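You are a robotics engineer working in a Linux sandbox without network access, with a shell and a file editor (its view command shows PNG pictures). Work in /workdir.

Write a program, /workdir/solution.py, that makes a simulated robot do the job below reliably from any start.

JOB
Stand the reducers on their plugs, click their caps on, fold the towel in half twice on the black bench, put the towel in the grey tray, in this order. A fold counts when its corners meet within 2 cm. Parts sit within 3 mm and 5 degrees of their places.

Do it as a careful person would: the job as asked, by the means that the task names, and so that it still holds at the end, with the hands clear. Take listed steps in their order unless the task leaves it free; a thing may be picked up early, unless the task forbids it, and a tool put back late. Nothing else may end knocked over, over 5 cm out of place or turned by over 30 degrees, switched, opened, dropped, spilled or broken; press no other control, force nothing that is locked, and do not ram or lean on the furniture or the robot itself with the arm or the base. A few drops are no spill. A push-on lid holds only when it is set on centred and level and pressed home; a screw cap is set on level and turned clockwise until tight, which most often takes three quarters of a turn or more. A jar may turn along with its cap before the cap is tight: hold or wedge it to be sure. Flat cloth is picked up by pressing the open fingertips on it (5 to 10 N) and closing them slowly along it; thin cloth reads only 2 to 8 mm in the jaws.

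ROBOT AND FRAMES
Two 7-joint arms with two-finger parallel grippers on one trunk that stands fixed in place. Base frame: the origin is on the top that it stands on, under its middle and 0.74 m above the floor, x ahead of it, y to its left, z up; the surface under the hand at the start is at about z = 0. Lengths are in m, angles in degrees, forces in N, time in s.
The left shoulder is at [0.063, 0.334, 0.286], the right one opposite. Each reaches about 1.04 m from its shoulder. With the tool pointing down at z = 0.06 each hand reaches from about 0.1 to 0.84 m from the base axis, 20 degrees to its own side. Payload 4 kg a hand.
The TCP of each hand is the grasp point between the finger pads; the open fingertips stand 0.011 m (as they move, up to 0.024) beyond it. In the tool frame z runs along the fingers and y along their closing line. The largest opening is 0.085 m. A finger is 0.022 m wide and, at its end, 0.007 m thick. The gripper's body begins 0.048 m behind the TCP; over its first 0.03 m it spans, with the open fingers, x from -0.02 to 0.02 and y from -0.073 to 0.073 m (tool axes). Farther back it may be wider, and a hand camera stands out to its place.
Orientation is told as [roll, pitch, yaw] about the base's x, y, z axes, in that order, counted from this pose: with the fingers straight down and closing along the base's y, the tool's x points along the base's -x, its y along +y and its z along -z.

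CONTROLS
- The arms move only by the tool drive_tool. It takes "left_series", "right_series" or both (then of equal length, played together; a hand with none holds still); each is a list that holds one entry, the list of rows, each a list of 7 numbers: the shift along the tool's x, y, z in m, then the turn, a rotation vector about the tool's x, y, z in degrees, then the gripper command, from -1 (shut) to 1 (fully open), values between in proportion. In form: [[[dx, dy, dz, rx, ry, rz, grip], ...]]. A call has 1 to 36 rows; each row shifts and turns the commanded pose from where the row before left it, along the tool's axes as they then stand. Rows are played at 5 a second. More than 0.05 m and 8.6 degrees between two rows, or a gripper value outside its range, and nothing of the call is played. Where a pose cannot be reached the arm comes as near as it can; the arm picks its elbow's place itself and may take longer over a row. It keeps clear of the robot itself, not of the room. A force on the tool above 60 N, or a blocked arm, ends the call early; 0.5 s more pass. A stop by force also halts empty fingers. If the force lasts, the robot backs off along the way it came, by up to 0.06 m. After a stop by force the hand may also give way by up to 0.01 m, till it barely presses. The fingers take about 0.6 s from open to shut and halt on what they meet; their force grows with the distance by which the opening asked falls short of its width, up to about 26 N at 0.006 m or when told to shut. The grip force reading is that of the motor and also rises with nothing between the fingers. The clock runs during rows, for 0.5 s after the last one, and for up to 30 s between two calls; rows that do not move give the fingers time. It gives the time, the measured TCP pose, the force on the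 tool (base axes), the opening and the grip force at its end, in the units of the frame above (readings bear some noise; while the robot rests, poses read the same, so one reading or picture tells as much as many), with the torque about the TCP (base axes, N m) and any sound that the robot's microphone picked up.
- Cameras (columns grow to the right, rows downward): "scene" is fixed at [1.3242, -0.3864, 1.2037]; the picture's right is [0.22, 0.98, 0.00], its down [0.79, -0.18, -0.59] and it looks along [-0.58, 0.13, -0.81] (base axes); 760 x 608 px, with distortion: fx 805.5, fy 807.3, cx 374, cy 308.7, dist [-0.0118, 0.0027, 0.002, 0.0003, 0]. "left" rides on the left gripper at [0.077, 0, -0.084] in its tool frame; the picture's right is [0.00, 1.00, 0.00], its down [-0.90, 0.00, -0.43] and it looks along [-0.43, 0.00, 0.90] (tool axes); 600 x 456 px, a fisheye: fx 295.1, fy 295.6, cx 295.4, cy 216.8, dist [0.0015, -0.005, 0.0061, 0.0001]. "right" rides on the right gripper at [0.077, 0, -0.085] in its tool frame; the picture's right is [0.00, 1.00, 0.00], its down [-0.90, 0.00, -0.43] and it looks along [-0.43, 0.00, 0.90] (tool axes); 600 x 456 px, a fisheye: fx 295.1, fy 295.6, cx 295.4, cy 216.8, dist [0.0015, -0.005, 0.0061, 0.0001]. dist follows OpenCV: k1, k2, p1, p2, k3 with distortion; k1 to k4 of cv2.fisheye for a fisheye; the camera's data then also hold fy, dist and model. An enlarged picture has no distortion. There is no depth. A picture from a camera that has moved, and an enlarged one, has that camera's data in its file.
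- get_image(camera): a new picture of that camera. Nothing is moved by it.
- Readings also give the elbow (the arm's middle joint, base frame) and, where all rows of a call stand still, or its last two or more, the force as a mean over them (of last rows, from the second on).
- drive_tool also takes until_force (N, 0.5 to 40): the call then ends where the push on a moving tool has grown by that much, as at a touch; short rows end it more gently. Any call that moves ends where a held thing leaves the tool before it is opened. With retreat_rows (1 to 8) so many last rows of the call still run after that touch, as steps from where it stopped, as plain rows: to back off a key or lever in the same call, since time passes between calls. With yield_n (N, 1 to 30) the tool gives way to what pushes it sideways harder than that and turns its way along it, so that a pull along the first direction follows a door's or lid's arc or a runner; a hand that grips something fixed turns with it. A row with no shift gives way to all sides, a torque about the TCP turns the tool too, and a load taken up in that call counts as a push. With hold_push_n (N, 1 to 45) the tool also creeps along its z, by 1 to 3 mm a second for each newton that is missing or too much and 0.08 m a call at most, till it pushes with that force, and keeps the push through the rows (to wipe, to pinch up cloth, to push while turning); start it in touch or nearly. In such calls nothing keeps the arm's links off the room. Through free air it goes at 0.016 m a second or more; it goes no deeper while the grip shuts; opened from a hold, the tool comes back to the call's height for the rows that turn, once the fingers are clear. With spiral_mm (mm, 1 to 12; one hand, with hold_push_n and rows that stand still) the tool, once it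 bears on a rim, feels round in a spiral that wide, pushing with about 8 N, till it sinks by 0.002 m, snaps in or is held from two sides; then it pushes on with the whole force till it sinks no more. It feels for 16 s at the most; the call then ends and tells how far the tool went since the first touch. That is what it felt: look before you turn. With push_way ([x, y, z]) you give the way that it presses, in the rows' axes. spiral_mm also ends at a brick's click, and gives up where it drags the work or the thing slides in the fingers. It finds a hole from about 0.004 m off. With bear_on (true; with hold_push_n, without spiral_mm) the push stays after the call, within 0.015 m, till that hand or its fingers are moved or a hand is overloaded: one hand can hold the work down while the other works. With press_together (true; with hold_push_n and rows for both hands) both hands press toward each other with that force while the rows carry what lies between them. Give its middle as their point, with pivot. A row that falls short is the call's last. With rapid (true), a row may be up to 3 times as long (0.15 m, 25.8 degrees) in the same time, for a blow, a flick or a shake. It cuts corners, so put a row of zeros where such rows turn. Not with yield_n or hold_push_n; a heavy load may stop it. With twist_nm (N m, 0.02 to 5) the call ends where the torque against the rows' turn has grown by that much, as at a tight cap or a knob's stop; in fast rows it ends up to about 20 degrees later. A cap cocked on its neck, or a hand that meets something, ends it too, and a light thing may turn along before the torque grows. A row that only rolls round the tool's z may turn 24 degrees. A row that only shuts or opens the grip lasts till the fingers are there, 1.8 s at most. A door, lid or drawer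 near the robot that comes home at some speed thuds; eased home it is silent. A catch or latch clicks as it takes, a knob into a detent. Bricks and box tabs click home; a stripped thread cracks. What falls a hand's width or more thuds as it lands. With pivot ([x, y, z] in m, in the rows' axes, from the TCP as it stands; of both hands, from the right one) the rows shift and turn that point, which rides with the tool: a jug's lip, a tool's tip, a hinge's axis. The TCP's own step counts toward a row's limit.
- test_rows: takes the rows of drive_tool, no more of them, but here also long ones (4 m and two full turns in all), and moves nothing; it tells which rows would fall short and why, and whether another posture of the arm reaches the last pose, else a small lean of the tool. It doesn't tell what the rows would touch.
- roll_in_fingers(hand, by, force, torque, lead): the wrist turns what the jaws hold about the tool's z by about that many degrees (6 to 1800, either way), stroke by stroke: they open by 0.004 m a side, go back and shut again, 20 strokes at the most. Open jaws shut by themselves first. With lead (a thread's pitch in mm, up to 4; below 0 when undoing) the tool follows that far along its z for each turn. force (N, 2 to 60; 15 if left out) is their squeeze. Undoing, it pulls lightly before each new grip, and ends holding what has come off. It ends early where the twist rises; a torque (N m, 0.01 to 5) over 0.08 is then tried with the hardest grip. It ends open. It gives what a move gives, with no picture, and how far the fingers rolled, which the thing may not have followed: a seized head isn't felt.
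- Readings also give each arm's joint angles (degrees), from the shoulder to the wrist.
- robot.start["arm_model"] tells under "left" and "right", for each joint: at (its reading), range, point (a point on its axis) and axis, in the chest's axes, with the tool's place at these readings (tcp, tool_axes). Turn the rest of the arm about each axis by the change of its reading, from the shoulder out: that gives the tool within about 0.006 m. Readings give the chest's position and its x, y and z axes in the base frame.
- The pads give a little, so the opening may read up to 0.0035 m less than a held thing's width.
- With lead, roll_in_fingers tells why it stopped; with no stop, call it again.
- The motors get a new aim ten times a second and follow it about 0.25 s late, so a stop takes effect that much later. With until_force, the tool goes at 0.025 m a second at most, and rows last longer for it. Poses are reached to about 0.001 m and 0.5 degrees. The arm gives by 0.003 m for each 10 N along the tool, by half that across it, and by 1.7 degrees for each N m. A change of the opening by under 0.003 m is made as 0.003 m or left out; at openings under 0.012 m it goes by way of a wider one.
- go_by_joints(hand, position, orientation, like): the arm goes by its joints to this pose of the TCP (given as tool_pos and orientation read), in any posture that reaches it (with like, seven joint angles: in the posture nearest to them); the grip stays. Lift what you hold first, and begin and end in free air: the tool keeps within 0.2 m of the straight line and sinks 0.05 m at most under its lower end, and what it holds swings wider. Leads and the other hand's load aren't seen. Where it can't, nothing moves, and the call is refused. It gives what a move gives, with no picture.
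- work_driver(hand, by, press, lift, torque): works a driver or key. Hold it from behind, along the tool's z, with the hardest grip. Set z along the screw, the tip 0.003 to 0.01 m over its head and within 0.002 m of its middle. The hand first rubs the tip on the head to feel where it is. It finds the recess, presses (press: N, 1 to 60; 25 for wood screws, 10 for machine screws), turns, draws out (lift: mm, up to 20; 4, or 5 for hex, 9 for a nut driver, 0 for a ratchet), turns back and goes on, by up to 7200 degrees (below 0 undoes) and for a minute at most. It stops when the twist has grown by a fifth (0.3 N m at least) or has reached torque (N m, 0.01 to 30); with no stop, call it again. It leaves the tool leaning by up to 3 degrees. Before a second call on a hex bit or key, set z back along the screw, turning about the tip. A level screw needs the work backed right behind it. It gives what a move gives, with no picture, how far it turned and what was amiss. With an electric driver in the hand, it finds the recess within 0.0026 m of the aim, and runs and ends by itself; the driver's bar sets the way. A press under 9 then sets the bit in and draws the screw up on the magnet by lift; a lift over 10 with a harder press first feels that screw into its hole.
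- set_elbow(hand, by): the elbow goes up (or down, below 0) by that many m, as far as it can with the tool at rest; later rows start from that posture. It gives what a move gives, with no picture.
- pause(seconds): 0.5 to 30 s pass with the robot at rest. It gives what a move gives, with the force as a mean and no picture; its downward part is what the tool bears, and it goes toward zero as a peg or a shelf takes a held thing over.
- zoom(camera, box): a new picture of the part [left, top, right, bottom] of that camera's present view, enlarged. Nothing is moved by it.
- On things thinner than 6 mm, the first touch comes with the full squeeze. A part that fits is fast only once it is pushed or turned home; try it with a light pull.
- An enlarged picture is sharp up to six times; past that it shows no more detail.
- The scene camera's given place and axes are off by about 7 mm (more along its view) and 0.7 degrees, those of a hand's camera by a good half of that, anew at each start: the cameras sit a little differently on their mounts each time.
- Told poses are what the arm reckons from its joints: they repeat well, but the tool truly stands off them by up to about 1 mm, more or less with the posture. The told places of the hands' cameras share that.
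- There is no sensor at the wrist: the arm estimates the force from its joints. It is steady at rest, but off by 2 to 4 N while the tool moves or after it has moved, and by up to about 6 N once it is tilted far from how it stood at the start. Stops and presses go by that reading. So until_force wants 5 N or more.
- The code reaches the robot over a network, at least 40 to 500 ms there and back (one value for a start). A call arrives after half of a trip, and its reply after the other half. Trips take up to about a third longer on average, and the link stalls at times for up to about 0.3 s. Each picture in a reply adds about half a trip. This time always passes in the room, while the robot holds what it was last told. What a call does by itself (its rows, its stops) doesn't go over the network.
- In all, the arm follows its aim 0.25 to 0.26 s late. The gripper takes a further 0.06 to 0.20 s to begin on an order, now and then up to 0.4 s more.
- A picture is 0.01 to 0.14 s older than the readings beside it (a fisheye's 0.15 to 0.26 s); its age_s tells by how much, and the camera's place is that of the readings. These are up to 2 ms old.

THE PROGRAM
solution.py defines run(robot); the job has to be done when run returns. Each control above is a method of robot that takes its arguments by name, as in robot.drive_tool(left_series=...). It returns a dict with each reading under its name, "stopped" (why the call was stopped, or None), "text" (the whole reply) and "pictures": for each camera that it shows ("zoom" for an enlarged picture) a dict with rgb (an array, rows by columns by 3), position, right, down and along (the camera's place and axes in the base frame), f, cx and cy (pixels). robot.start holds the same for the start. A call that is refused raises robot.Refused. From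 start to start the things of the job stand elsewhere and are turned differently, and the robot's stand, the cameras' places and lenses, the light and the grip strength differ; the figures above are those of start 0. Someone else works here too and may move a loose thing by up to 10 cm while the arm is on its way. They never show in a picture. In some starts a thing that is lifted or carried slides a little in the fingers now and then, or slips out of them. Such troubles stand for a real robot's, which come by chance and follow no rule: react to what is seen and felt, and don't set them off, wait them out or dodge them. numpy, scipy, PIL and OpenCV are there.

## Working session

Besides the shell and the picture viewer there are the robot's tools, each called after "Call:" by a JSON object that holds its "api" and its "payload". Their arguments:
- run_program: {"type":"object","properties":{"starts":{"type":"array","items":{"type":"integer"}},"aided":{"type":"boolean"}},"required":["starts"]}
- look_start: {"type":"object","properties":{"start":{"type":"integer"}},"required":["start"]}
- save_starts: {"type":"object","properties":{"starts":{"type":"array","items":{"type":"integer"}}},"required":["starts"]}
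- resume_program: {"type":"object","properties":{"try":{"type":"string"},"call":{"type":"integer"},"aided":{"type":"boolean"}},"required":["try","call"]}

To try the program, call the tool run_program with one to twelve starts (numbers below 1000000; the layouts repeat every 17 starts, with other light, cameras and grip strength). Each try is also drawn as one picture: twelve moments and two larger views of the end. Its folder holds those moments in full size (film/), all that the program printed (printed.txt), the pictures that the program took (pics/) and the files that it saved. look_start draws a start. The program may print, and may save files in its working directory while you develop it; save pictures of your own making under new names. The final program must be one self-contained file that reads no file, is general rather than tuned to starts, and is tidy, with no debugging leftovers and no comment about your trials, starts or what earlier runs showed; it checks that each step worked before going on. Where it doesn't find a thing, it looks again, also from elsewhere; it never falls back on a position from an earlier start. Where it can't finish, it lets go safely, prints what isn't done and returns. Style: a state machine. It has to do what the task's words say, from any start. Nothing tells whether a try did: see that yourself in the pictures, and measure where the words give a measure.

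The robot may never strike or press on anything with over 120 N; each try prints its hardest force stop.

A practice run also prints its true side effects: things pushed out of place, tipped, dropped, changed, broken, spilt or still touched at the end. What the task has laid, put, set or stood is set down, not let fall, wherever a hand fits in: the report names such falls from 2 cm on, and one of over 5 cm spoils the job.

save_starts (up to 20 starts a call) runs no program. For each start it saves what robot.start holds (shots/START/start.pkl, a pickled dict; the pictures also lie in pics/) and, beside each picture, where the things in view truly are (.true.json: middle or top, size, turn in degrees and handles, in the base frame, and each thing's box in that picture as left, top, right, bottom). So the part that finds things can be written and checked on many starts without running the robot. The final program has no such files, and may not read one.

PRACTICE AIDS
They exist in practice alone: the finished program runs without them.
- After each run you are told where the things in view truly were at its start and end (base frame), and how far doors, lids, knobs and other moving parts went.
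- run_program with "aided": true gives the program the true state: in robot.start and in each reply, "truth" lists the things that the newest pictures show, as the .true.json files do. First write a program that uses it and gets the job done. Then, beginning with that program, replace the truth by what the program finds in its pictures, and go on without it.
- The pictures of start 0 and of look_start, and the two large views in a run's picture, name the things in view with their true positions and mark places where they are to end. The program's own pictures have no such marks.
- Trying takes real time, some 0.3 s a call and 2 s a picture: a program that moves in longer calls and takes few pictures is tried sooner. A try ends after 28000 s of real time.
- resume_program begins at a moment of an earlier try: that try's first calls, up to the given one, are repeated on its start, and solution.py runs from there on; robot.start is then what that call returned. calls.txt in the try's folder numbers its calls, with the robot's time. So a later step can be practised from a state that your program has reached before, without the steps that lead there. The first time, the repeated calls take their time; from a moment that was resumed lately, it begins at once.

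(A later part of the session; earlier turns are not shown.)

Call:
{"api": "run_program", "payload": {"starts": [0,2,4,5,6,7,8,9,11,12,14,15]}}

```text
start 0: the program ran to its end; ended at 395 s after 273 calls; force stops 0; side effects: none; picture: runs/043_start0/film.png
truly, at the start (base frame, m): large reducer middle [0.805, -0.401, 0.023], turned -83.0 degrees; large reducer middle [0.718, -0.228, 0.023], turned -55.0 degrees; large reducer middle [0.387, -0.254, 0.023], turned -158.0 degrees; small reducer middle [0.684, -0.306, 0.02], turned 96.0 degrees; small reducer middle [0.812, -0.285, 0.02], turned -21.0 degrees; small reducer middle [0.52, 0.029, 0.02], turned -91.0 degrees; red dust cap middle [0.512, -0.146, 0.006], turned -63.0 degrees; red dust cap middle [0.616, -0.102, 0.006], turned 61.0 degrees; red dust cap middle [0.555, -0.222, 0.006], turned 106.0 degrees; yellow dust cap middle [0.495, -0.305, 0.006], turned 42.0 degrees; yellow dust cap middle [0.421, 0.016, 0.006], turned 32.0 degrees; yellow dust cap middle [0.446, 0.079, 0.006], turned 170.0 degrees; towel middle [0.345, -0.087, 0.021], its own corners [[0.435, -0.16, 0.01], [0.35, -0.189, 0.001], [0.306, -0.098, 0.023], [0.37, 0.016, 0.001]], 27% lying open; black bench top [0.341, -0.225, 0.0], turned 135.0 degrees; towel tray top [0.153, 0.121, 0.004], turned 139.0 degrees; fittings leaflet middle [0.32, -0.529, 0.133], turned 127.0 degrees
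truly, at the end (base frame, m): large reducer middle [0.647, -0.485, 0.035], turned -92.0 degrees; large reducer middle [0.541, -0.379, 0.035], turned -62.0 degrees; large reducer middle [0.594, -0.432, 0.035], turned -153.0 degrees; small reducer middle [0.591, -0.328, 0.032], turned 94.0 degrees; small reducer middle [0.697, -0.435, 0.032], turned -20.0 degrees; small reducer middle [0.644, -0.382, 0.032], turned -94.0 degrees; red dust cap middle [0.594, -0.432, 0.054], turned -67.0 degrees; red dust cap middle [0.647, -0.485, 0.054], turned 61.0 degrees; red dust cap middle [0.541, -0.379, 0.054], turned 122.0 degrees; yellow dust cap middle [0.591, -0.328, 0.049], turned 90.0 degrees; yellow dust cap middle [0.697, -0.435, 0.049], turned 25.0 degrees; yellow dust cap middle [0.644, -0.382, 0.049], turned 135.0 degrees; towel middle [0.345, -0.087, 0.021], its own corners [[0.435, -0.16, 0.01], [0.35, -0.189, 0.001], [0.306, -0.098, 0.023], [0.37, 0.016, 0.001]], 27% lying open; black bench top [0.341, -0.225, 0.0], turned 135.0 degrees; towel tray top [0.153, 0.121, 0.004], turned 139.0 degrees

start 2: the program ran to its end; ended at 392 s after 286 calls; force stops 0; side effects: none; picture: runs/043_start2/film.png
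truly, at the start (base frame, m): large reducer middle [0.432, -0.819, 0.023], turned 161.0 degrees; large reducer middle [0.419, -0.666, 0.023], turned 109.0 degrees; large reducer middle [0.509, -0.626, 0.023], turned 140.0 degrees; small reducer middle [0.516, -0.716, 0.02], turned 73.0 degrees; small reducer middle [0.28, -0.871, 0.02], turned 113.0 degrees; small reducer middle [0.468, -0.353, 0.02], turned 176.0 degrees; red dust cap middle [0.412, -0.549, 0.006], turned 81.0 degrees; red dust cap middle [0.482, -0.451, 0.006], turned -28.0 degrees; red dust cap middle [0.259, -0.486, 0.006], turned -171.0 degrees; yellow dust cap middle [0.464, -0.183, 0.006], turned -160.0 degrees; yellow dust cap middle [0.523, -0.52, 0.006], turned -168.0 degrees; yellow dust cap middle [0.325, -0.4, 0.006], turned -142.0 degrees; towel middle [0.225, -0.264, 0.02], its own corners [[0.233, -0.366, 0.004], [0.154, -0.35, 0.001], [0.197, -0.264, 0.032], [0.272, -0.164, 0.001]], 25% lying open; black bench top [0.182, -0.35, 0.0], turned 90.0 degrees; towel tray top [0.298, 0.062, 0.004], turned 116.0 degrees; grey tray middle [0.298, 0.062, 0.013], turned 116.0 degrees
truly, at the end (base frame, m): large reducer middle [0.215, -0.6, 0.035], turned 161.0 degrees; large reducer middle [0.214, -0.675, 0.035], turned 71.0 degrees; large reducer middle [0.214, -0.75, 0.035], turned 141.0 degrees; small reducer middle [0.286, -0.675, 0.032], turned 80.0 degrees; small reducer middle [0.287, -0.6, 0.032], turned 117.0 degrees; small reducer middle [0.287, -0.75, 0.032], turned 177.0 degrees; red dust cap middle [0.215, -0.6, 0.054], turned 82.0 degrees; red dust cap middle [0.214, -0.675, 0.054], turned -32.0 degrees; red dust cap middle [0.214, -0.75, 0.054], turned -167.0 degrees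; yellow dust cap middle [0.286, -0.675, 0.049], turned 178.0 degrees; yellow dust cap middle [0.287, -0.6, 0.049], turned -166.0 degrees; yellow dust cap middle [0.287, -0.75, 0.049], turned -145.0 degrees; towel middle [0.225, -0.264, 0.02], its own corners [[0.233, -0.366, 0.004], [0.154, -0.35, 0.001], [0.197, -0.264, 0.032], [0.272, -0.164, 0.001]], 25% lying open; black bench top [0.182, -0.35, 0.0], turned 90.0 degrees; towel tray top [0.298, 0.062, 0.004], turned 116.0 degrees

start 4: the program ran to its end; ended at 515 s after 288 calls; force stops 0; side effects: none; picture: runs/043_start4/film.png
truly, at the start (base frame, m): large reducer middle [0.485, -0.706, 0.023], turned -88.0 degrees; large reducer middle [0.343, -0.394, 0.023], turned -88.0 degrees; large reducer middle [0.354, -0.932, 0.023], turned -69.0 degrees; small reducer middle [0.378, -0.805, 0.02], turned 57.0 degrees; small reducer middle [0.465, -0.438, 0.02], turned -177.0 degrees; small reducer middle [0.471, -0.812, 0.02], turned -19.0 degrees; red dust cap middle [0.451, -0.515, 0.006], turned 131.0 degrees; red dust cap middle [0.479, -0.602, 0.006], turned 121.0 degrees; red dust cap middle [0.22, -0.42, 0.006], turned 87.0 degrees; yellow dust cap middle [0.37, -0.468, 0.006], turned 37.0 degrees; yellow dust cap middle [0.381, -0.279, 0.006], turned -146.0 degrees; yellow dust cap middle [0.454, -0.373, 0.006], turned -59.0 degrees; towel middle [0.26, -0.267, 0.023], its own corners [[0.268, -0.365, 0.008], [0.173, -0.339, 0.001], [0.266, -0.29, 0.039], [0.34, -0.172, 0.004]], 23% lying open; black bench top [0.182, -0.35, 0.0], turned 90.0 degrees; towel tray top [0.295, 0.031, 0.004], turned 99.0 degrees; grey tray middle [0.295, 0.031, 0.013], turned 99.0 degrees
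truly, at the end (base frame, m): large reducer middle [0.214, -0.6, 0.035], turned -88.0 degrees; large reducer middle [0.215, -0.75, 0.035], turned -100.0 degrees; large reducer middle [0.214, -0.676, 0.035], turned -71.0 degrees; small reducer middle [0.286, -0.6, 0.032], turned 62.0 degrees; small reducer middle [0.286, -0.751, 0.032], turned -180.0 degrees; small reducer middle [0.286, -0.676, 0.032], turned -21.0 degrees; red dust cap middle [0.214, -0.676, 0.054], turned 127.0 degrees; red dust cap middle [0.214, -0.6, 0.054], turned 123.0 degrees; red dust cap middle [0.215, -0.75, 0.054], turned 66.0 degrees; yellow dust cap middle [0.286, -0.6, 0.049], turned 34.0 degrees; yellow dust cap middle [0.286, -0.751, 0.049], turned -140.0 degrees; yellow dust cap middle [0.286, -0.676, 0.049], turned -66.0 degrees; towel middle [0.26, -0.267, 0.023], its own corners [[0.268, -0.365, 0.008], [0.173, -0.339, 0.001], [0.266, -0.29, 0.039], [0.34, -0.172, 0.004]], 23% lying open; black bench top [0.182, -0.35, 0.0], turned 90.0 degrees; towel tray top [0.295, 0.031, 0.004], turned 99.0 degrees

start 5: the program ran to its end; ended at 362 s after 270 calls; force stops 0; side effects: none; picture: runs/043_start5/film.png
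truly, at the start (base frame, m): large reducer middle [0.759, -0.291, 0.023], turned 171.0 degrees; large reducer middle [0.892, -0.407, 0.023], turned -35.0 degrees; large reducer middle [0.658, -0.248, 0.023], turned -140.0 degrees; small reducer middle [0.649, -0.346, 0.02], turned -59.0 degrees; small reducer middle [0.53, -0.133, 0.02], turned 175.0 degrees; small reducer middle [0.674, -0.159, 0.02], turned 57.0 degrees; red dust cap middle [0.756, -0.438, 0.006], turned 154.0 degrees; red dust cap middle [0.435, -0.384, 0.006], turned -51.0 degrees; red dust cap middle [0.486, -0.289, 0.006], turned 137.0 degrees; yellow dust cap middle [0.703, -0.383, 0.006], turned -42.0 degrees; yellow dust cap middle [0.326, -0.28, 0.006], turned 29.0 degrees; yellow dust cap middle [0.424, -0.06, 0.006], turned -86.0 degrees; towel middle [0.314, -0.123, 0.021], its own corners [[0.387, -0.198, 0.008], [0.296, -0.216, 0.001], [0.27, -0.134, 0.039], [0.33, -0.026, 0.002]], 27% lying open; black bench top [0.305, -0.26, 0.0], turned 135.0 degrees; towel tray top [0.177, 0.146, 0.004], turned 131.0 degrees; fittings leaflet middle [0.383, -0.584, 0.133], turned 131.0 degrees
truly, at the end (base frame, m): large reducer middle [0.559, -0.467, 0.035], turned 168.0 degrees; large reducer middle [0.612, -0.52, 0.035], turned -79.0 degrees; large reducer middle [0.505, -0.415, 0.035], turned -166.0 degrees; small reducer middle [0.556, -0.364, 0.032], turned -53.0 degrees; small reducer middle [0.662, -0.47, 0.032], turned 178.0 degrees; small reducer middle [0.609, -0.416, 0.032], turned 59.0 degrees; red dust cap middle [0.612, -0.52, 0.054], turned 159.0 degrees; red dust cap middle [0.559, -0.467, 0.054], turned -36.0 degrees; red dust cap middle [0.505, -0.415, 0.054], turned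 158.0 degrees; yellow dust cap middle [0.556, -0.364, 0.049], turned -66.0 degrees; yellow dust cap middle [0.662, -0.47, 0.049], turned 2.0 degrees; yellow dust cap middle [0.609, -0.416, 0.049], turned -87.0 degrees; towel middle [0.314, -0.123, 0.021], its own corners [[0.387, -0.198, 0.008], [0.296, -0.216, 0.001], [0.27, -0.134, 0.039], [0.33, -0.026, 0.002]], 27% lying open; black bench top [0.305, -0.26, 0.0], turned 135.0 degrees; towel tray top [0.177, 0.146, 0.004], turned 131.0 degrees; grey tray middle [0.177, 0.146, 0.013], turned 131.0 degrees

start 6: the program ran to its end; ended at 421 s after 269 calls; force stops 0; side effects: none; picture: runs/043_start6/film.png
truly, at the start (base frame, m): large reducer middle [0.386, -0.745, 0.023], turned 88.0 degrees; large reducer middle [0.415, -0.62, 0.023], turned 85.0 degrees; large reducer middle [0.482, -0.485, 0.023], turned 172.0 degrees; small reducer middle [0.438, -0.855, 0.02], turned 174.0 degrees; small reducer middle [0.402, -0.513, 0.02], turned -157.0 degrees; small reducer middle [0.496, -0.842, 0.02], turned -88.0 degrees; red dust cap middle [0.337, -0.411, 0.006], turned 155.0 degrees; red dust cap middle [0.205, -0.477, 0.006], turned 11.0 degrees; red dust cap middle [0.306, -0.492, 0.006], turned 89.0 degrees; yellow dust cap middle [0.504, -0.712, 0.006], turned -13.0 degrees; yellow dust cap middle [0.423, -0.163, 0.006], turned -25.0 degrees; yellow dust cap middle [0.497, -0.613, 0.006], turned 9.0 degrees; towel middle [0.283, -0.255, 0.021], its own corners [[0.295, -0.371, 0.01], [0.214, -0.331, 0.001], [0.247, -0.236, 0.023], [0.373, -0.2, 0.001]], 27% lying open; black bench top [0.182, -0.35, 0.0], turned 90.0 degrees; towel tray top [0.299, 0.037, 0.004], turned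 105.0 degrees; grey tray middle [0.299, 0.037, 0.013], turned 105.0 degrees
truly, at the end (base frame, m): large reducer middle [0.215, -0.6, 0.035], turned 86.0 degrees; large reducer middle [0.214, -0.676, 0.035], turned 73.0 degrees; large reducer middle [0.215, -0.75, 0.035], turned 129.0 degrees; small reducer middle [0.287, -0.675, 0.032], turned 134.0 degrees; small reducer middle [0.287, -0.6, 0.032], turned -155.0 degrees; small reducer middle [0.286, -0.751, 0.032], turned -83.0 degrees; red dust cap middle [0.214, -0.676, 0.054], turned 149.0 degrees; red dust cap middle [0.215, -0.75, 0.054], turned 11.0 degrees; red dust cap middle [0.215, -0.6, 0.054], turned 107.0 degrees; yellow dust cap middle [0.287, -0.675, 0.049], turned -14.0 degrees; yellow dust cap middle [0.286, -0.751, 0.049], turned -52.0 degrees; yellow dust cap middle [0.287, -0.6, 0.049], turned 6.0 degrees; towel middle [0.283, -0.255, 0.021], its own corners [[0.295, -0.371, 0.01], [0.214, -0.331, 0.001], [0.247, -0.236, 0.023], [0.373, -0.2, 0.001]], 27% lying open; black bench top [0.182, -0.35, 0.0], turned 90.0 degrees; towel tray top [0.299, 0.037, 0.004], turned 105.0 degrees

start 7: the program ran to its end; ended at 408 s after 278 calls; force stops 0; side effects: none; picture: runs/043_start7/film.png
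truly, at the start (base frame, m): large reducer middle [0.459, -0.72, 0.023], turned -1.0 degrees; large reducer middle [0.303, -0.852, 0.023], turned 126.0 degrees; large reducer middle [0.361, -0.566, 0.023], turned -92.0 degrees; small reducer middle [0.415, -0.811, 0.02], turned 56.0 degrees; small reducer middle [0.225, -0.416, 0.02], turned 88.0 degrees; small reducer middle [0.505, -0.497, 0.02], turned 102.0 degrees; red dust cap middle [0.455, -0.595, 0.006], turned 20.0 degrees; red dust cap middle [0.283, -0.513, 0.006], turned 141.0 degrees; red dust cap middle [0.472, -0.419, 0.006], turned 92.0 degrees; yellow dust cap middle [0.405, -0.388, 0.006], turned -104.0 degrees; yellow dust cap middle [0.444, -0.314, 0.006], turned -135.0 degrees; yellow dust cap middle [0.334, -0.413, 0.006], turned 122.0 degrees; towel middle [0.306, -0.268, 0.022], its own corners [[0.329, -0.367, 0.008], [0.241, -0.337, 0.001], [0.268, -0.276, 0.035], [0.402, -0.186, 0.001]], 24% lying open; black bench top [0.182, -0.35, 0.0], turned 90.0 degrees; towel tray top [0.239, 0.032, 0.004], turned 67.0 degrees; grey tray middle [0.239, 0.032, 0.013], turned 67.0 degrees
truly, at the end (base frame, m): large reducer middle [0.214, -0.676, 0.035], turned 0.0 degrees; large reducer middle [0.214, -0.6, 0.035], turned 131.0 degrees; large reducer middle [0.214, -0.75, 0.035], turned -95.0 degrees; small reducer middle [0.287, -0.6, 0.032], turned 60.0 degrees; small reducer middle [0.287, -0.75, 0.032], turned 83.0 degrees; small reducer middle [0.287, -0.675, 0.032], turned 104.0 degrees; red dust cap middle [0.214, -0.6, 0.054], turned 10.0 degrees; red dust cap middle [0.214, -0.75, 0.054], turned 170.0 degrees; red dust cap middle [0.214, -0.676, 0.054], turned 93.0 degrees;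 yellow dust cap middle [0.287, -0.6, 0.049], turned -109.0 degrees; yellow dust cap middle [0.287, -0.675, 0.049], turned -135.0 degrees; yellow dust cap middle [0.287, -0.75, 0.049], turned 129.0 degrees; towel middle [0.306, -0.268, 0.022], its own corners [[0.329, -0.367, 0.008], [0.241, -0.337, 0.001], [0.268, -0.276, 0.035], [0.402, -0.186, 0.001]], 24% lying open; black bench top [0.182, -0.35, 0.0], turned 90.0 degrees; towel tray top [0.239, 0.032, 0.004], turned 67.0 degrees

start 8: the program ran to its end; ended at 441 s after 325 calls; force stops 0; side effects: none; picture: runs/043_start8/film.png
truly, at the start (base frame, m): large reducer middle [0.777, -0.325, 0.023], turned 152.0 degrees; large reducer middle [0.894, -0.355, 0.023], turned 1.0 degrees; large reducer middle [0.616, -0.139, 0.023], turned 145.0 degrees; small reducer middle [0.837, -0.441, 0.02], turned -128.0 degrees; small reducer middle [0.613, -0.259, 0.02], turned -155.0 degrees; small reducer middle [0.743, -0.168, 0.02], turned -143.0 degrees; red dust cap middle [0.387, -0.297, 0.006], turned 34.0 degrees; red dust cap middle [0.497, -0.084, 0.006], turned 119.0 degrees; red dust cap middle [0.538, -0.306, 0.006], turned 106.0 degrees; yellow dust cap middle [0.807, -0.238, 0.006], turned -112.0 degrees; yellow dust cap middle [0.48, 0.073, 0.006], turned -41.0 degrees; yellow dust cap middle [0.453, -0.003, 0.006], turned 164.0 degrees; towel middle [0.38, -0.122, 0.021], its own corners [[0.47, -0.195, 0.01], [0.385, -0.224, 0.001], [0.341, -0.134, 0.023], [0.405, -0.019, 0.001]], 27% lying open; black bench top [0.376, -0.26, 0.0], turned 135.0 degrees; towel tray top [0.195, 0.14, 0.004], turned 163.0 degrees; fittings leaflet middle [0.4, -0.555, 0.133], turned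 129.0 degrees
truly, at the end (base frame, m): large reducer middle [0.629, -0.468, 0.035], turned 138.0 degrees; large reducer middle [0.682, -0.52, 0.035], turned -29.0 degrees; large reducer middle [0.576, -0.415, 0.035], turned 145.0 degrees; small reducer middle [0.733, -0.469, 0.032], turned -109.0 degrees; small reducer middle [0.627, -0.364, 0.032], turned -151.0 degrees; small reducer middle [0.679, -0.417, 0.032], turned -142.0 degrees; red dust cap middle [0.682, -0.52, 0.054], turned 3.0 degrees; red dust cap middle [0.629, -0.468, 0.054], turned 99.0 degrees; red dust cap middle [0.576, -0.415, 0.054], turned 123.0 degrees; yellow dust cap middle [0.733, -0.469, 0.049], turned -109.0 degrees; yellow dust cap middle [0.679, -0.417, 0.049], turned -53.0 degrees; yellow dust cap middle [0.627, -0.364, 0.049], turned 128.0 degrees; towel middle [0.38, -0.122, 0.021], its own corners [[0.47, -0.195, 0.01], [0.385, -0.224, 0.001], [0.341, -0.134, 0.023], [0.405, -0.019, 0.001]], 27% lying open; black bench top [0.376, -0.26, 0.0], turned 135.0 degrees; towel tray top [0.195, 0.14, 0.004], turned 163.0 degrees; grey tray middle [0.195, 0.14, 0.013], turned 163.0 degrees

start 9: the program ran to its end; ended at 371 s after 281 calls; force stops 0; side effects: none; picture: runs/043_start9/film.png
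truly, at the start (base frame, m): large reducer middle [0.53, -0.609, 0.023], turned -95.0 degrees; large reducer middle [0.415, -0.693, 0.023], turned -45.0 degrees; large reducer middle [0.389, -0.52, 0.023], turned -172.0 degrees; small reducer middle [0.404, -0.6, 0.02], turned -39.0 degrees; small reducer middle [0.384, -0.806, 0.02], turned -73.0 degrees; small reducer middle [0.451, -0.317, 0.02], turned -92.0 degrees; red dust cap middle [0.419, -0.197, 0.006], turned -65.0 degrees; red dust cap middle [0.461, -0.799, 0.006], turned 67.0 degrees; red dust cap middle [0.23, -0.438, 0.006], turned -131.0 degrees; yellow dust cap middle [0.408, -0.434, 0.006], turned -147.0 degrees; yellow dust cap middle [0.308, -0.486, 0.006], turned -8.0 degrees; yellow dust cap middle [0.39, -0.346, 0.006], turned -103.0 degrees; towel middle [0.261, -0.285, 0.022], its own corners [[0.268, -0.388, 0.006], [0.189, -0.345, 0.001], [0.216, -0.27, 0.03], [0.358, -0.211, 0.001]], 28% lying open; black bench top [0.182, -0.35, 0.0], turned 90.0 degrees; towel tray top [0.29, 0.07, 0.004], turned 60.0 degrees; grey tray middle [0.29, 0.07, 0.013], turned 60.0 degrees
truly, at the end (base frame, m): large reducer middle [0.214, -0.75, 0.035], turned -96.0 degrees; large reducer middle [0.214, -0.601, 0.035], turned -45.0 degrees; large reducer middle [0.214, -0.676, 0.035], turned -171.0 degrees; small reducer middle [0.286, -0.6, 0.032], turned -37.0 degrees; small reducer middle [0.286, -0.676, 0.032], turned -82.0 degrees; small reducer middle [0.287, -0.75, 0.032], turned -133.0 degrees; red dust cap middle [0.214, -0.676, 0.054], turned -121.0 degrees; red dust cap middle [0.214, -0.601, 0.054], turned 64.0 degrees; red dust cap middle [0.214, -0.75, 0.054], turned -130.0 degrees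; yellow dust cap middle [0.286, -0.6, 0.049], turned -151.0 degrees; yellow dust cap middle [0.287, -0.75, 0.049], turned -6.0 degrees; yellow dust cap middle [0.286, -0.676, 0.049], turned -105.0 degrees; towel middle [0.261, -0.285, 0.022], its own corners [[0.268, -0.388, 0.006], [0.189, -0.345, 0.001], [0.216, -0.27, 0.03], [0.358, -0.211, 0.001]], 28% lying open; black bench top [0.182, -0.35, 0.0], turned 90.0 degrees; towel tray top [0.29, 0.07, 0.004], turned 60.0 degrees

start 11: the program ran to its end; ended at 442 s after 278 calls; force stops 0; side effects: none; picture: runs/043_start11/film.png
truly, at the start (base frame, m): large reducer middle [0.718, -0.266, 0.023], turned -178.0 degrees; large reducer middle [0.658, -0.332, 0.023], turned 124.0 degrees; large reducer middle [0.396, -0.272, 0.023], turned 32.0 degrees; small reducer middle [0.737, -0.41, 0.02], turned -36.0 degrees; small reducer middle [0.765, -0.474, 0.02], turned -149.0 degrees; small reducer middle [0.603, -0.24, 0.02], turned 108.0 degrees; red dust cap middle [0.475, -0.116, 0.006], turned -170.0 degrees; red dust cap middle [0.558, -0.182, 0.006], turned -144.0 degrees; red dust cap middle [0.467, -0.222, 0.006], turned 101.0 degrees; yellow dust cap middle [0.665, -0.175, 0.006], turned 113.0 degrees; yellow dust cap middle [0.471, -0.02, 0.006], turned -111.0 degrees; yellow dust cap middle [0.571, -0.087, 0.006], turned 61.0 degrees; towel middle [0.303, -0.138, 0.022], its own corners [[0.373, -0.204, 0.001], [0.292, -0.221, 0.001], [0.263, -0.143, 0.025], [0.309, -0.012, 0.001]], 26% lying open; black bench top [0.305, -0.26, 0.0], turned 135.0 degrees; towel tray top [0.151, 0.117, 0.004], turned 134.0 degrees; fittings leaflet middle [0.408, -0.551, 0.133],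 turned 130.0 degrees
truly, at the end (base frame, m): large reducer middle [0.558, -0.468, 0.035], turned -177.0 degrees; large reducer middle [0.505, -0.415, 0.035], turned 113.0 degrees; large reducer middle [0.612, -0.521, 0.035], turned 24.0 degrees; small reducer middle [0.609, -0.417, 0.032], turned 7.0 degrees; small reducer middle [0.662, -0.469, 0.032], turned -135.0 degrees; small reducer middle [0.556, -0.364, 0.032], turned 148.0 degrees; red dust cap middle [0.612, -0.521, 0.054], turned 150.0 degrees; red dust cap middle [0.559, -0.468, 0.055], turned -168.0 degrees; red dust cap middle [0.505, -0.415, 0.054], turned 97.0 degrees; yellow dust cap middle [0.556, -0.364, 0.049], turned 110.0 degrees; yellow dust cap middle [0.662, -0.469, 0.049], turned -115.0 degrees; yellow dust cap middle [0.609, -0.417, 0.049], turned 57.0 degrees; towel middle [0.303, -0.138, 0.022], its own corners [[0.373, -0.204, 0.001], [0.292, -0.221, 0.001], [0.263, -0.143, 0.025], [0.309, -0.012, 0.001]], 26% lying open; black bench top [0.305, -0.26, 0.0], turned 135.0 degrees; towel tray top [0.151, 0.117, 0.004], turned 134.0 degrees

start 12: the program ran to its end; ended at 486 s after 290 calls; force stops 0; side effects: none; picture: runs/043_start12/film.png
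truly, at the start (base frame, m): large reducer middle [0.925, -0.378, 0.023], turned -19.0 degrees; large reducer middle [0.635, -0.263, 0.023], turned -96.0 degrees; large reducer middle [0.851, -0.576, 0.023], turned 171.0 degrees; small reducer middle [0.805, -0.334, 0.02], turned 123.0 degrees; small reducer middle [0.698, -0.334, 0.02], turned 152.0 degrees; small reducer middle [0.744, -0.252, 0.02], turned -8.0 degrees; red dust cap middle [0.531, -0.154, 0.006], turned 104.0 degrees; red dust cap middle [0.641, -0.137, 0.006], turned -164.0 degrees; red dust cap middle [0.492, -0.262, 0.006], turned -25.0 degrees; yellow dust cap middle [0.442, -0.321, 0.006], turned 96.0 degrees; yellow dust cap middle [0.45, 0.047, 0.006], turned -153.0 degrees; yellow dust cap middle [0.559, -0.03, 0.006], turned -150.0 degrees; towel middle [0.38, -0.122, 0.021], its own corners [[0.47, -0.195, 0.01], [0.385, -0.224, 0.001], [0.341, -0.134, 0.023], [0.405, -0.019, 0.001]], 27% lying open; black bench top [0.376, -0.26, 0.0], turned 135.0 degrees; towel tray top [0.233, 0.138, 0.004], turned 119.0 degrees; fittings leaflet middle [0.393, -0.534, 0.133], turned 148.0 degrees
truly, at the end (base frame, m): large reducer middle [0.682, -0.521, 0.035], turned -63.0 degrees; large reducer middle [0.576, -0.414, 0.035], turned -98.0 degrees; large reducer middle [0.629, -0.467, 0.035], turned 144.0 degrees; small reducer middle [0.68, -0.416, 0.032], turned 122.0 degrees; small reducer middle [0.627, -0.364, 0.032], turned 149.0 degrees; small reducer middle [0.733, -0.47, 0.032], turned 6.0 degrees; red dust cap middle [0.629, -0.467, 0.054], turned 100.0 degrees; red dust cap middle [0.576, -0.414, 0.054], turned -169.0 degrees; red dust cap middle [0.682, -0.521, 0.054],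 turned -29.0 degrees; yellow dust cap middle [0.627, -0.364, 0.049], turned 98.0 degrees; yellow dust cap middle [0.733, -0.47, 0.049], turned -134.0 degrees; yellow dust cap middle [0.68, -0.416, 0.049], turned -152.0 degrees; towel middle [0.38, -0.122, 0.021], its own corners [[0.47, -0.195, 0.01], [0.385, -0.224, 0.001], [0.341, -0.134, 0.023], [0.405, -0.019, 0.001]], 27% lying open; black bench top [0.376, -0.26, 0.0], turned 135.0 degrees; towel tray top [0.233, 0.138, 0.004], turned 119.0 degrees; grey tray middle [0.233, 0.138, 0.013], turned 119.0 degrees

start 14: the program ran to its end; ended at 421 s after 260 calls; force stops 0; side effects: none; picture: runs/043_start14/film.png
truly, at the start (base frame, m): large reducer middle [0.748, -0.422, 0.023], turned -65.0 degrees; large reducer middle [0.683, -0.338, 0.023], turned 138.0 degrees; large reducer middle [0.487, -0.025, 0.023], turned -48.0 degrees; small reducer middle [0.884, -0.457, 0.02], turned 41.0 degrees; small reducer middle [0.819, -0.338, 0.02], turned -59.0 degrees; small reducer middle [0.403, -0.279, 0.02], turned -115.0 degrees; red dust cap middle [0.497, -0.245, 0.006], turned 111.0 degrees; red dust cap middle [0.625, -0.272, 0.006], turned -162.0 degrees; red dust cap middle [0.576, -0.195, 0.006], turned -77.0 degrees; yellow dust cap middle [0.703, -0.227, 0.006], turned 106.0 degrees; yellow dust cap middle [0.539, -0.081, 0.006], turned -114.0 degrees; yellow dust cap middle [0.463, -0.321, 0.006], turned -56.0 degrees; towel middle [0.316, -0.113, 0.021], its own corners [[0.396, -0.181, 0.009], [0.31, -0.22, 0.001], [0.275, -0.141, 0.037], [0.31, 0.001, 0.001]], 26% lying open; black bench top [0.305, -0.26, 0.0], turned 135.0 degrees; towel tray top [0.156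, 0.117, 0.004], turned 132.0 degrees; fittings leaflet middle [0.389, -0.552, 0.133], turned 144.0 degrees
truly, at the end (base frame, m): large reducer middle [0.558, -0.468, 0.035], turned -80.0 degrees; large reducer middle [0.505, -0.415, 0.035], turned 143.0 degrees; large reducer middle [0.612, -0.52, 0.035], turned -51.0 degrees; small reducer middle [0.662, -0.47, 0.032], turned 67.0 degrees; small reducer middle [0.608, -0.416, 0.032], turned -52.0 degrees; small reducer middle [0.556, -0.363, 0.032], turned -98.0 degrees; red dust cap middle [0.612, -0.52, 0.054], turned 80.0 degrees; red dust cap middle [0.505, -0.415, 0.054], turned -156.0 degrees; red dust cap middle [0.558, -0.468, 0.054], turned -78.0 degrees; yellow dust cap middle [0.556, -0.363, 0.049], turned 108.0 degrees; yellow dust cap middle [0.663, -0.47, 0.05], turned -117.0 degrees; yellow dust cap middle [0.608, -0.416, 0.049], turned -22.0 degrees; towel middle [0.316, -0.113, 0.021], its own corners [[0.396, -0.181, 0.009], [0.31, -0.22, 0.001], [0.275, -0.141, 0.037], [0.31, 0.001, 0.001]], 26% lying open; black bench top [0.305, -0.26, 0.0], turned 135.0 degrees; towel tray top [0.156, 0.117, 0.004], turned 132.0 degrees

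start 15: the program ran to its end; ended at 508 s after 281 calls; force stops 0; side effects: none; picture: runs/043_start15/film.png
truly, at the start (base frame, m): large reducer middle [0.803, -0.463, 0.023], turned 163.0 degrees; large reducer middle [0.477, -0.065, 0.023], turned -34.0 degrees; large reducer middle [0.604, -0.265, 0.023], turned -137.0 degrees; small reducer middle [0.689, -0.344, 0.02], turned 172.0 degrees; small reducer middle [0.73, -0.429, 0.02], turned 52.0 degrees; small reducer middle [0.751, -0.224, 0.02], turned 89.0 degrees; red dust cap middle [0.67, -0.179, 0.006], turned -53.0 degrees; red dust cap middle [0.404, -0.257, 0.006], turned 170.0 degrees; red dust cap middle [0.596, -0.077, 0.006], turned -154.0 degrees; yellow dust cap middle [0.492, -0.296, 0.006], turned 64.0 degrees; yellow dust cap middle [0.469, -0.183, 0.006], turned -160.0 degrees; yellow dust cap middle [0.439, 0.014, 0.006], turned -68.0 degrees; towel middle [0.315, -0.174, 0.024], its own corners [[0.394, -0.224, 0.009], [0.325, -0.27, 0.001], [0.318, -0.232, 0.042], [0.305, -0.05, 0.001]], 21% lying open; black bench top [0.305, -0.26, 0.0], turned 135.0 degrees; towel tray top [0.178, 0.16, 0.004], turned 141.0 degrees; fittings leaflet middle [0.318, -0.573, 0.133], turned 128.0 degrees
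truly, at the end (base frame, m): large reducer middle [0.611, -0.52, 0.035], turned 163.0 degrees; large reducer middle [0.559, -0.468, 0.035], turned -43.0 degrees; large reducer middle [0.505, -0.415, 0.035], turned -140.0 degrees; small reducer middle [0.556, -0.364, 0.032], turned -174.0 degrees; small reducer middle [0.609, -0.416, 0.032], turned 37.0 degrees; small reducer middle [0.661, -0.469, 0.032], turned 90.0 degrees; red dust cap middle [0.505, -0.415, 0.054], turned -55.0 degrees; red dust cap middle [0.611, -0.52, 0.054], turned -152.0 degrees; red dust cap middle [0.559, -0.468, 0.054], turned -157.0 degrees; yellow dust cap middle [0.609, -0.416, 0.049], turned 103.0 degrees; yellow dust cap middle [0.556, -0.364, 0.049], turned -159.0 degrees; yellow dust cap middle [0.661, -0.469, 0.049], turned -69.0 degrees; towel middle [0.315, -0.174, 0.024], its own corners [[0.394, -0.224, 0.009], [0.325, -0.27, 0.001], [0.318, -0.232, 0.042], [0.305, -0.05, 0.001]], 21% lying open; black bench top [0.305, -0.26, 0.0], turned 135.0 degrees; towel tray top [0.178, 0.16, 0.004], turned 141.0 degrees; grey tray middle [0.178, 0.16, 0.013], turned 141.0 degrees
```

```bash
cd /workdir; for r in $(ls -d runs/043*); do echo "#### $r $(tail -1 $r/calls.txt) spirals $(grep -c spiral $r/dbg.txt) presses $(grep -c press $r/dbg.txt)"; cat $r/printed.txt; grep -E "^(brink|tray)" $r/dbg.txt | tail -2 | tr '\n' ' ' | cut -c1-170; echo; grep -B2 TROUBLE $r/dbg.txt | cut -c1-170 | head -12; done
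```

```text
#### runs/043_start0 273 395.1 s get_image spirals 1 presses 6
brink [0.616 0.022 495.1] 0.910 tray [[0.154 0.121 49.5] 0.689] 

#### runs/043_start11 278 441.3 s get_image spirals 0 presses 5
brink [0.579 -0.014 495.4] 0.918 tray [[0.150 0.116 45.0] 0.701] 

#### runs/043_start12 290 485.5 s get_image spirals 0 presses 6
brink [0.657 -0.021 495.0] 0.914 tray [[0.233 0.139 29.2] 0.678] 

look small reducer [0.744 -0.252] [0.273 0.735] 0.904 [0.744 -0.252 0.048 186.9 0.000 0.000] 0.903
look small reducer [0.744 -0.252] [0.146 -0.072] 0.903 [0.744 -0.252 0.048 186.9 0.000 0.000] 0.903
TROUBLE fetch the fingers missed the small reducer None                      
#### runs/043_start14 260 420.4 s get_image spirals 1 presses 5
brink [0.581 -0.013 495.1] 0.928 tray [[0.155 0.119 42.0] 0.706] 

#### runs/043_start15 281 507.4 s get_image spirals 3 presses 6
brink [0.585 -0.016 495.4] 0.929 tray [[0.179 0.162 51.8] 0.683] 

#### runs/043_start2 286 392.4 s get_image spirals 1 presses 6
brink [0.552 -0.364 449.8] 0.919 tray [[0.300 0.061 25.5] 0.696] 

#### runs/043_start4 288 514.2 s get_image spirals 0 presses 7
brink [0.550 -0.362 450.0] 0.924 tray [[0.296 0.030 9.0] 0.699] 

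look large reducer [0.485 -0.708] [1.1 -0.182] 0.811 [0.484 -0.707 0.052 138.6 0.000 0.000] 0.293
look large reducer [0.484 -0.712] [-1.6 -4.4] 0.048 [0.485 -0.708 0.052 138.6 0.000 0.000] 0.293
TROUBLE fetch the large reducer is no longer where it was None           
#### runs/043_start5 270 362.0 s get_image spirals 2 presses 6
brink [0.583 -0.018 495.0] 0.923 tray [[0.179 0.145 40.5] 0.692] 

#### runs/043_start6 269 420.4 s get_image spirals 1 presses 6
brink [0.551 -0.358 449.8] 0.928 tray [[0.300 0.036 14.2] 0.695] 

#### runs/043_start7 278 408.1 s get_image spirals 2 presses 6
brink [0.549 -0.354 450.0] 0.934 tray [[0.239 0.031 67.5] 0.695] 

#### runs/043_start8 325 440.5 s get_image spirals 0 presses 6
brink [0.659 -0.022 495.2] 0.932 tray [[0.196 0.141 73.5] 0.701] 

look red cap [0.498 -0.084] [0.154 -0.227] 1.0 [0.497 -0.083 0.024 217.4 0.000 0.000] 1.2
== fit 236 (260)
TROUBLE fit the load has left the fingers stopped in row 11 (right hand): the held thing left the tool; the commanded pose is now the measured one  thud
--
look yellow cap [0.481 0.073] [-0.111 -0.270] 1.0 [0.481 0.074 0.025 194.1 0.000 0.000] 0.797
look yellow cap [0.481 0.073] [0.000 0.000] 0.000 [0.481 0.073 0.025 194.1 0.000 0.000] 0.797
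TROUBLE fetch the yellow cap is no longer where it was None   snap      
--
look yellow cap [0.440 0.109] [0.114 0.193] 0.975 [0.440 0.109 0.025 191.9 0.000 0.000] 0.824
== fit 358 (395)
TROUBLE fit the load has left the fingers stopped in row 15 (right hand): the held thing left the tool; the commanded pose is now the measured one  
#### runs/043_start9 281 371.1 s get_image spirals 2 presses 6
brink [0.551 -0.357 450.4] 0.922 tray [[0.291 0.071 60.8] 0.710] 
```

```bash
cd /workdir; grep -E "^(down|press|spiral|held)" runs/043_start11/dbg.txt | tail -18 | cut -c1-100; echo; grep -E "^(down|press|spiral|held)" runs/043_start14/dbg.txt | tail -10 | cut -c1-100;  echo; grep -E "^(press)" runs/043_start4/dbg.txt | cut -c1-100; grep -A12 "TROUBLE fit" runs/043_start8/dbg.txt | grep -v seated | cut -c1-140; grep -h "^held" runs/043_start8/dbg.txt; cat runs/043_*/dbg.txt | grep "^held" | awk '{print $(NF-1)}' | sort -n | head -12 | tr '\n' ' '; grep -h -B3 spiral runs/043_start{15,5,7,9}/dbg.txt | grep -E "held|down" | cut -c1-80
```

```text
down -0.774 [-0.400 -0.400 3.5]
held [0.241 0.002 -0.056] 0.024 0.600 45.2
down 1.2 [-2.7 -1.3 7.9]
press 32.0 1.9 [0.088 -0.003 -1.3] [-9.0 -0.100 32.5]   snap
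held [-0.433 1.0 -1.1] 1.9 0.667 45.2
down 0.221 [-0.700 -1.0 4.6]
held [-0.598 1.2 -1.2] 1.3 0.733 46.1
down 0.417 [-1.9 0.100 4.4]
press 32.0 0.100 [0.072 0.409 -1.4] [-13.3 2.9 32.2]   snap
held [0.015 -0.079 -0.073] 0.034 0.600 35.6
down 1.1 [-2.4 -0.900 6.6]
press 32.0 2.2 [0.590 -0.226 -1.2] [-7.0 -0.100 30.9]   snap
held [-2.2 -0.138 -2.4] -3.3 0.633 35.6
down 3.6 [0.800 -0.800 4.5]
press 32.0 0.300 [1.4 0.280 -1.4] [-10.5 2.1 32.0]   snap
held [-0.387 0.489 -0.020] 0.012 0.500 35.6
down 1.3 [-3.0 -0.200 7.4]
press 32.0 -0.000 [0.974 -0.014 -1.5] [-10.7 1.6 31.1]   snap

down 1.0 [-2.6 1.0 7.5]
press 32.0 1.2 [-0.494 0.425 -0.300] [-11.7 4.9 31.0]   snap
held [-0.221 0.313 -0.057] 0.025 0.667 35.7
down 1.3 [-1.0 2.5 6.7]
press 32.0 1.7 [0.628 -0.159 -0.500] [-8.2 1.7 31.3]   snap
held [0.793 0.006 -0.027] 0.016 0.600 35.7
down 1.5 [-1.2 1.6 6.7]
press 32.0 1.000 [1.6 -0.416 -0.200] [-9.0 2.9 32.7]   snap
held [-0.386 -0.034 -0.058] 0.022 0.633 35.7
down 1.0 [-1.9 0.200 7.9]

press 32.0 4.2 [0.587 -0.694 -0.200] [-4.1 3.8 31.4]   snap
press 32.0 2.6 [-0.470 -0.694 -0.000] [-5.0 5.9 32.2]   snap
press 32.0 7.5 [0.573 -0.694 7.0] [-3.6 6.9 32.0]   
press 42.0 1.4 [0.073 0.006 0.100] [-4.2 10.0 41.7]      snap
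press 32.0 3.1 [0.487 -0.549 -0.000] [-5.5 4.1 31.8]   snap
press 32.0 1.5 [-0.470 0.451 0.200] [-5.6 7.5 31.2]   snap
press 32.0 1.7 [0.473 -0.649 0.200] [-6.3 9.4 32.4]   snap
TROUBLE fit the load has left the fingers stopped in row 11 (right hand): the held thing left the tool; the commanded pose is now the measur
== regain 238 (263)
--
TROUBLE fit the load has left the fingers stopped in row 15 (right hand): the held thing left the tool; the commanded pose is now the measur
== regain 362 (399)
== choose 366 (405)
== fetch 366 (405)
look yellow cap [0.580 -0.250] [0.699 -0.401] 1.0 [0.579 -0.250 0.025 189.3 0.000 0.000] 0.710
held [0.139 1.3 -0.452] -0.263 0.818 38.7
held [0.015 0.907 0.058] -0.157 0.753 39.5
held [0.145 0.854 -0.972] -0.029 0.694 39.5
held [-0.277 1.4 0.044] 0.103 0.931 29.5
held [0.241 0.321 0.023] 0.419 0.903 29.3
held [0.531 0.477 -0.347] 0.081 0.791 29.3
held [0.017 0.159 -0.253] 0.024 1.0 45.2
held [0.343 1.7 -0.203] 0.022 1.0 45.5
held [-0.713 0.441 -0.209] 0.016 1.0 45.5
held [-0.807 1.2 -0.089] 0.025 0.833 36.0
held [0.369 0.732 -0.063] 0.017 0.800 35.5
held [0.106 0.667 -0.166] 0.003 0.733 35.5
0.500 0.567 0.567 0.567 0.567 0.600 0.600 0.600 0.600 0.600 0.600 0.600 held [0.391 0.328 -0.157] 0.037 0.767 45.6
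down 5.8 [-0.600 0.200 6.9]
spiral 0.743 stopped in row 4 (right hand): it sank and bears again, or is held 
held [-1.7 0.385 -2.0] -0.036 0.733 35.7
down 5.9 [1.6 1.3 7.2]
spiral -0.011 stopped in row 4 (right hand): it sank and bears again, or is held
held [-0.689 0.268 -1.8] 1.8 0.733 35.7
down 5.2 [0.100 1.1 7.3]
held [-0.661 -1.2 -1.8] -0.574 0.567 35.7
down 5.7 [1.2 -0.200 6.1]
spiral 0.578 stopped in row 4 (right hand): it sank and bears again, or is held 
held [-0.791 -2.1 -1.1] -0.767 0.567 35.7
down 7.9 [1.9 1.2 6.1]
spiral 2.7 stopped in row 4 (right hand): it sank and bears again, or is held fr
held [-1.4 1.1 -2.2] -2.5 0.733 35.1
down 5.6 [-1.7 -0.200 6.7]
spiral -1.1 stopped in row 4 (right hand): it sank and bears again, or is held f
held [-0.207 1.2 -0.841] -0.080 0.600 35.1
down 6.6 [-2.0 1.5 7.3]
spiral 0.193 stopped in row 4 (right hand): it sank and bears again, or is held 
held [-0.779 1.4 -1.5] -0.471 0.733 45.6
down 5.1 [-1.7 0.700 7.7]
spiral 0.348 stopped in row 4 (right hand): it sank and bears again, or is held 
held [-1.3 1.1 -1.9] -2.2 0.600 36.0
down 5.7 [-1.2 -0.200 6.8]
spiral -0.345 stopped in row 4 (right hand): it sank and bears again, or is held
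```

```bash
cd /workdir && ls dev dev/src && wc -l dev/src/* && cat dev/build.sh
```

```text
dev:
base.py
build.sh
cam0.py
crop.py
e1.py
e10.py
e11.py
e12.py
e13.py
e14.py
e15.py
e16.py
e17.py
e18.py
e19.py
e2.py
e20.py
e21.py
e22.py
e23.py
e24.py
e25.py
e26.py
e3.py
e4.py
e5.py
e6.py
e7.py
e8.py
e9.py
exp_fit.py
geo_fit.py
hx.py
last.sh
lib.py
src
t_find.py
t_green.py
t_out.py
t_tray.py
tile.py
x.pkl

dev/src:
00_head.py
05_dbg.py
10_view.py
20_things.py
22_bench.py
25_cloth.py
30_body.py
40_fit.py
80_job.py
  105 dev/src/00_head.py
   14 dev/src/05_dbg.py
  218 dev/src/10_view.py
  266 dev/src/20_things.py
   54 dev/src/22_bench.py
   89 dev/src/25_cloth.py
  273 dev/src/30_body.py
  296 dev/src/40_fit.py
  110 dev/src/80_job.py
 1425 total
#!/bin/bash
cd /workdir; cat dev/src/[0-8]*.py "$@" > solution.py; python3 -c "import ast;ast.parse(open('solution.py').read())"
```

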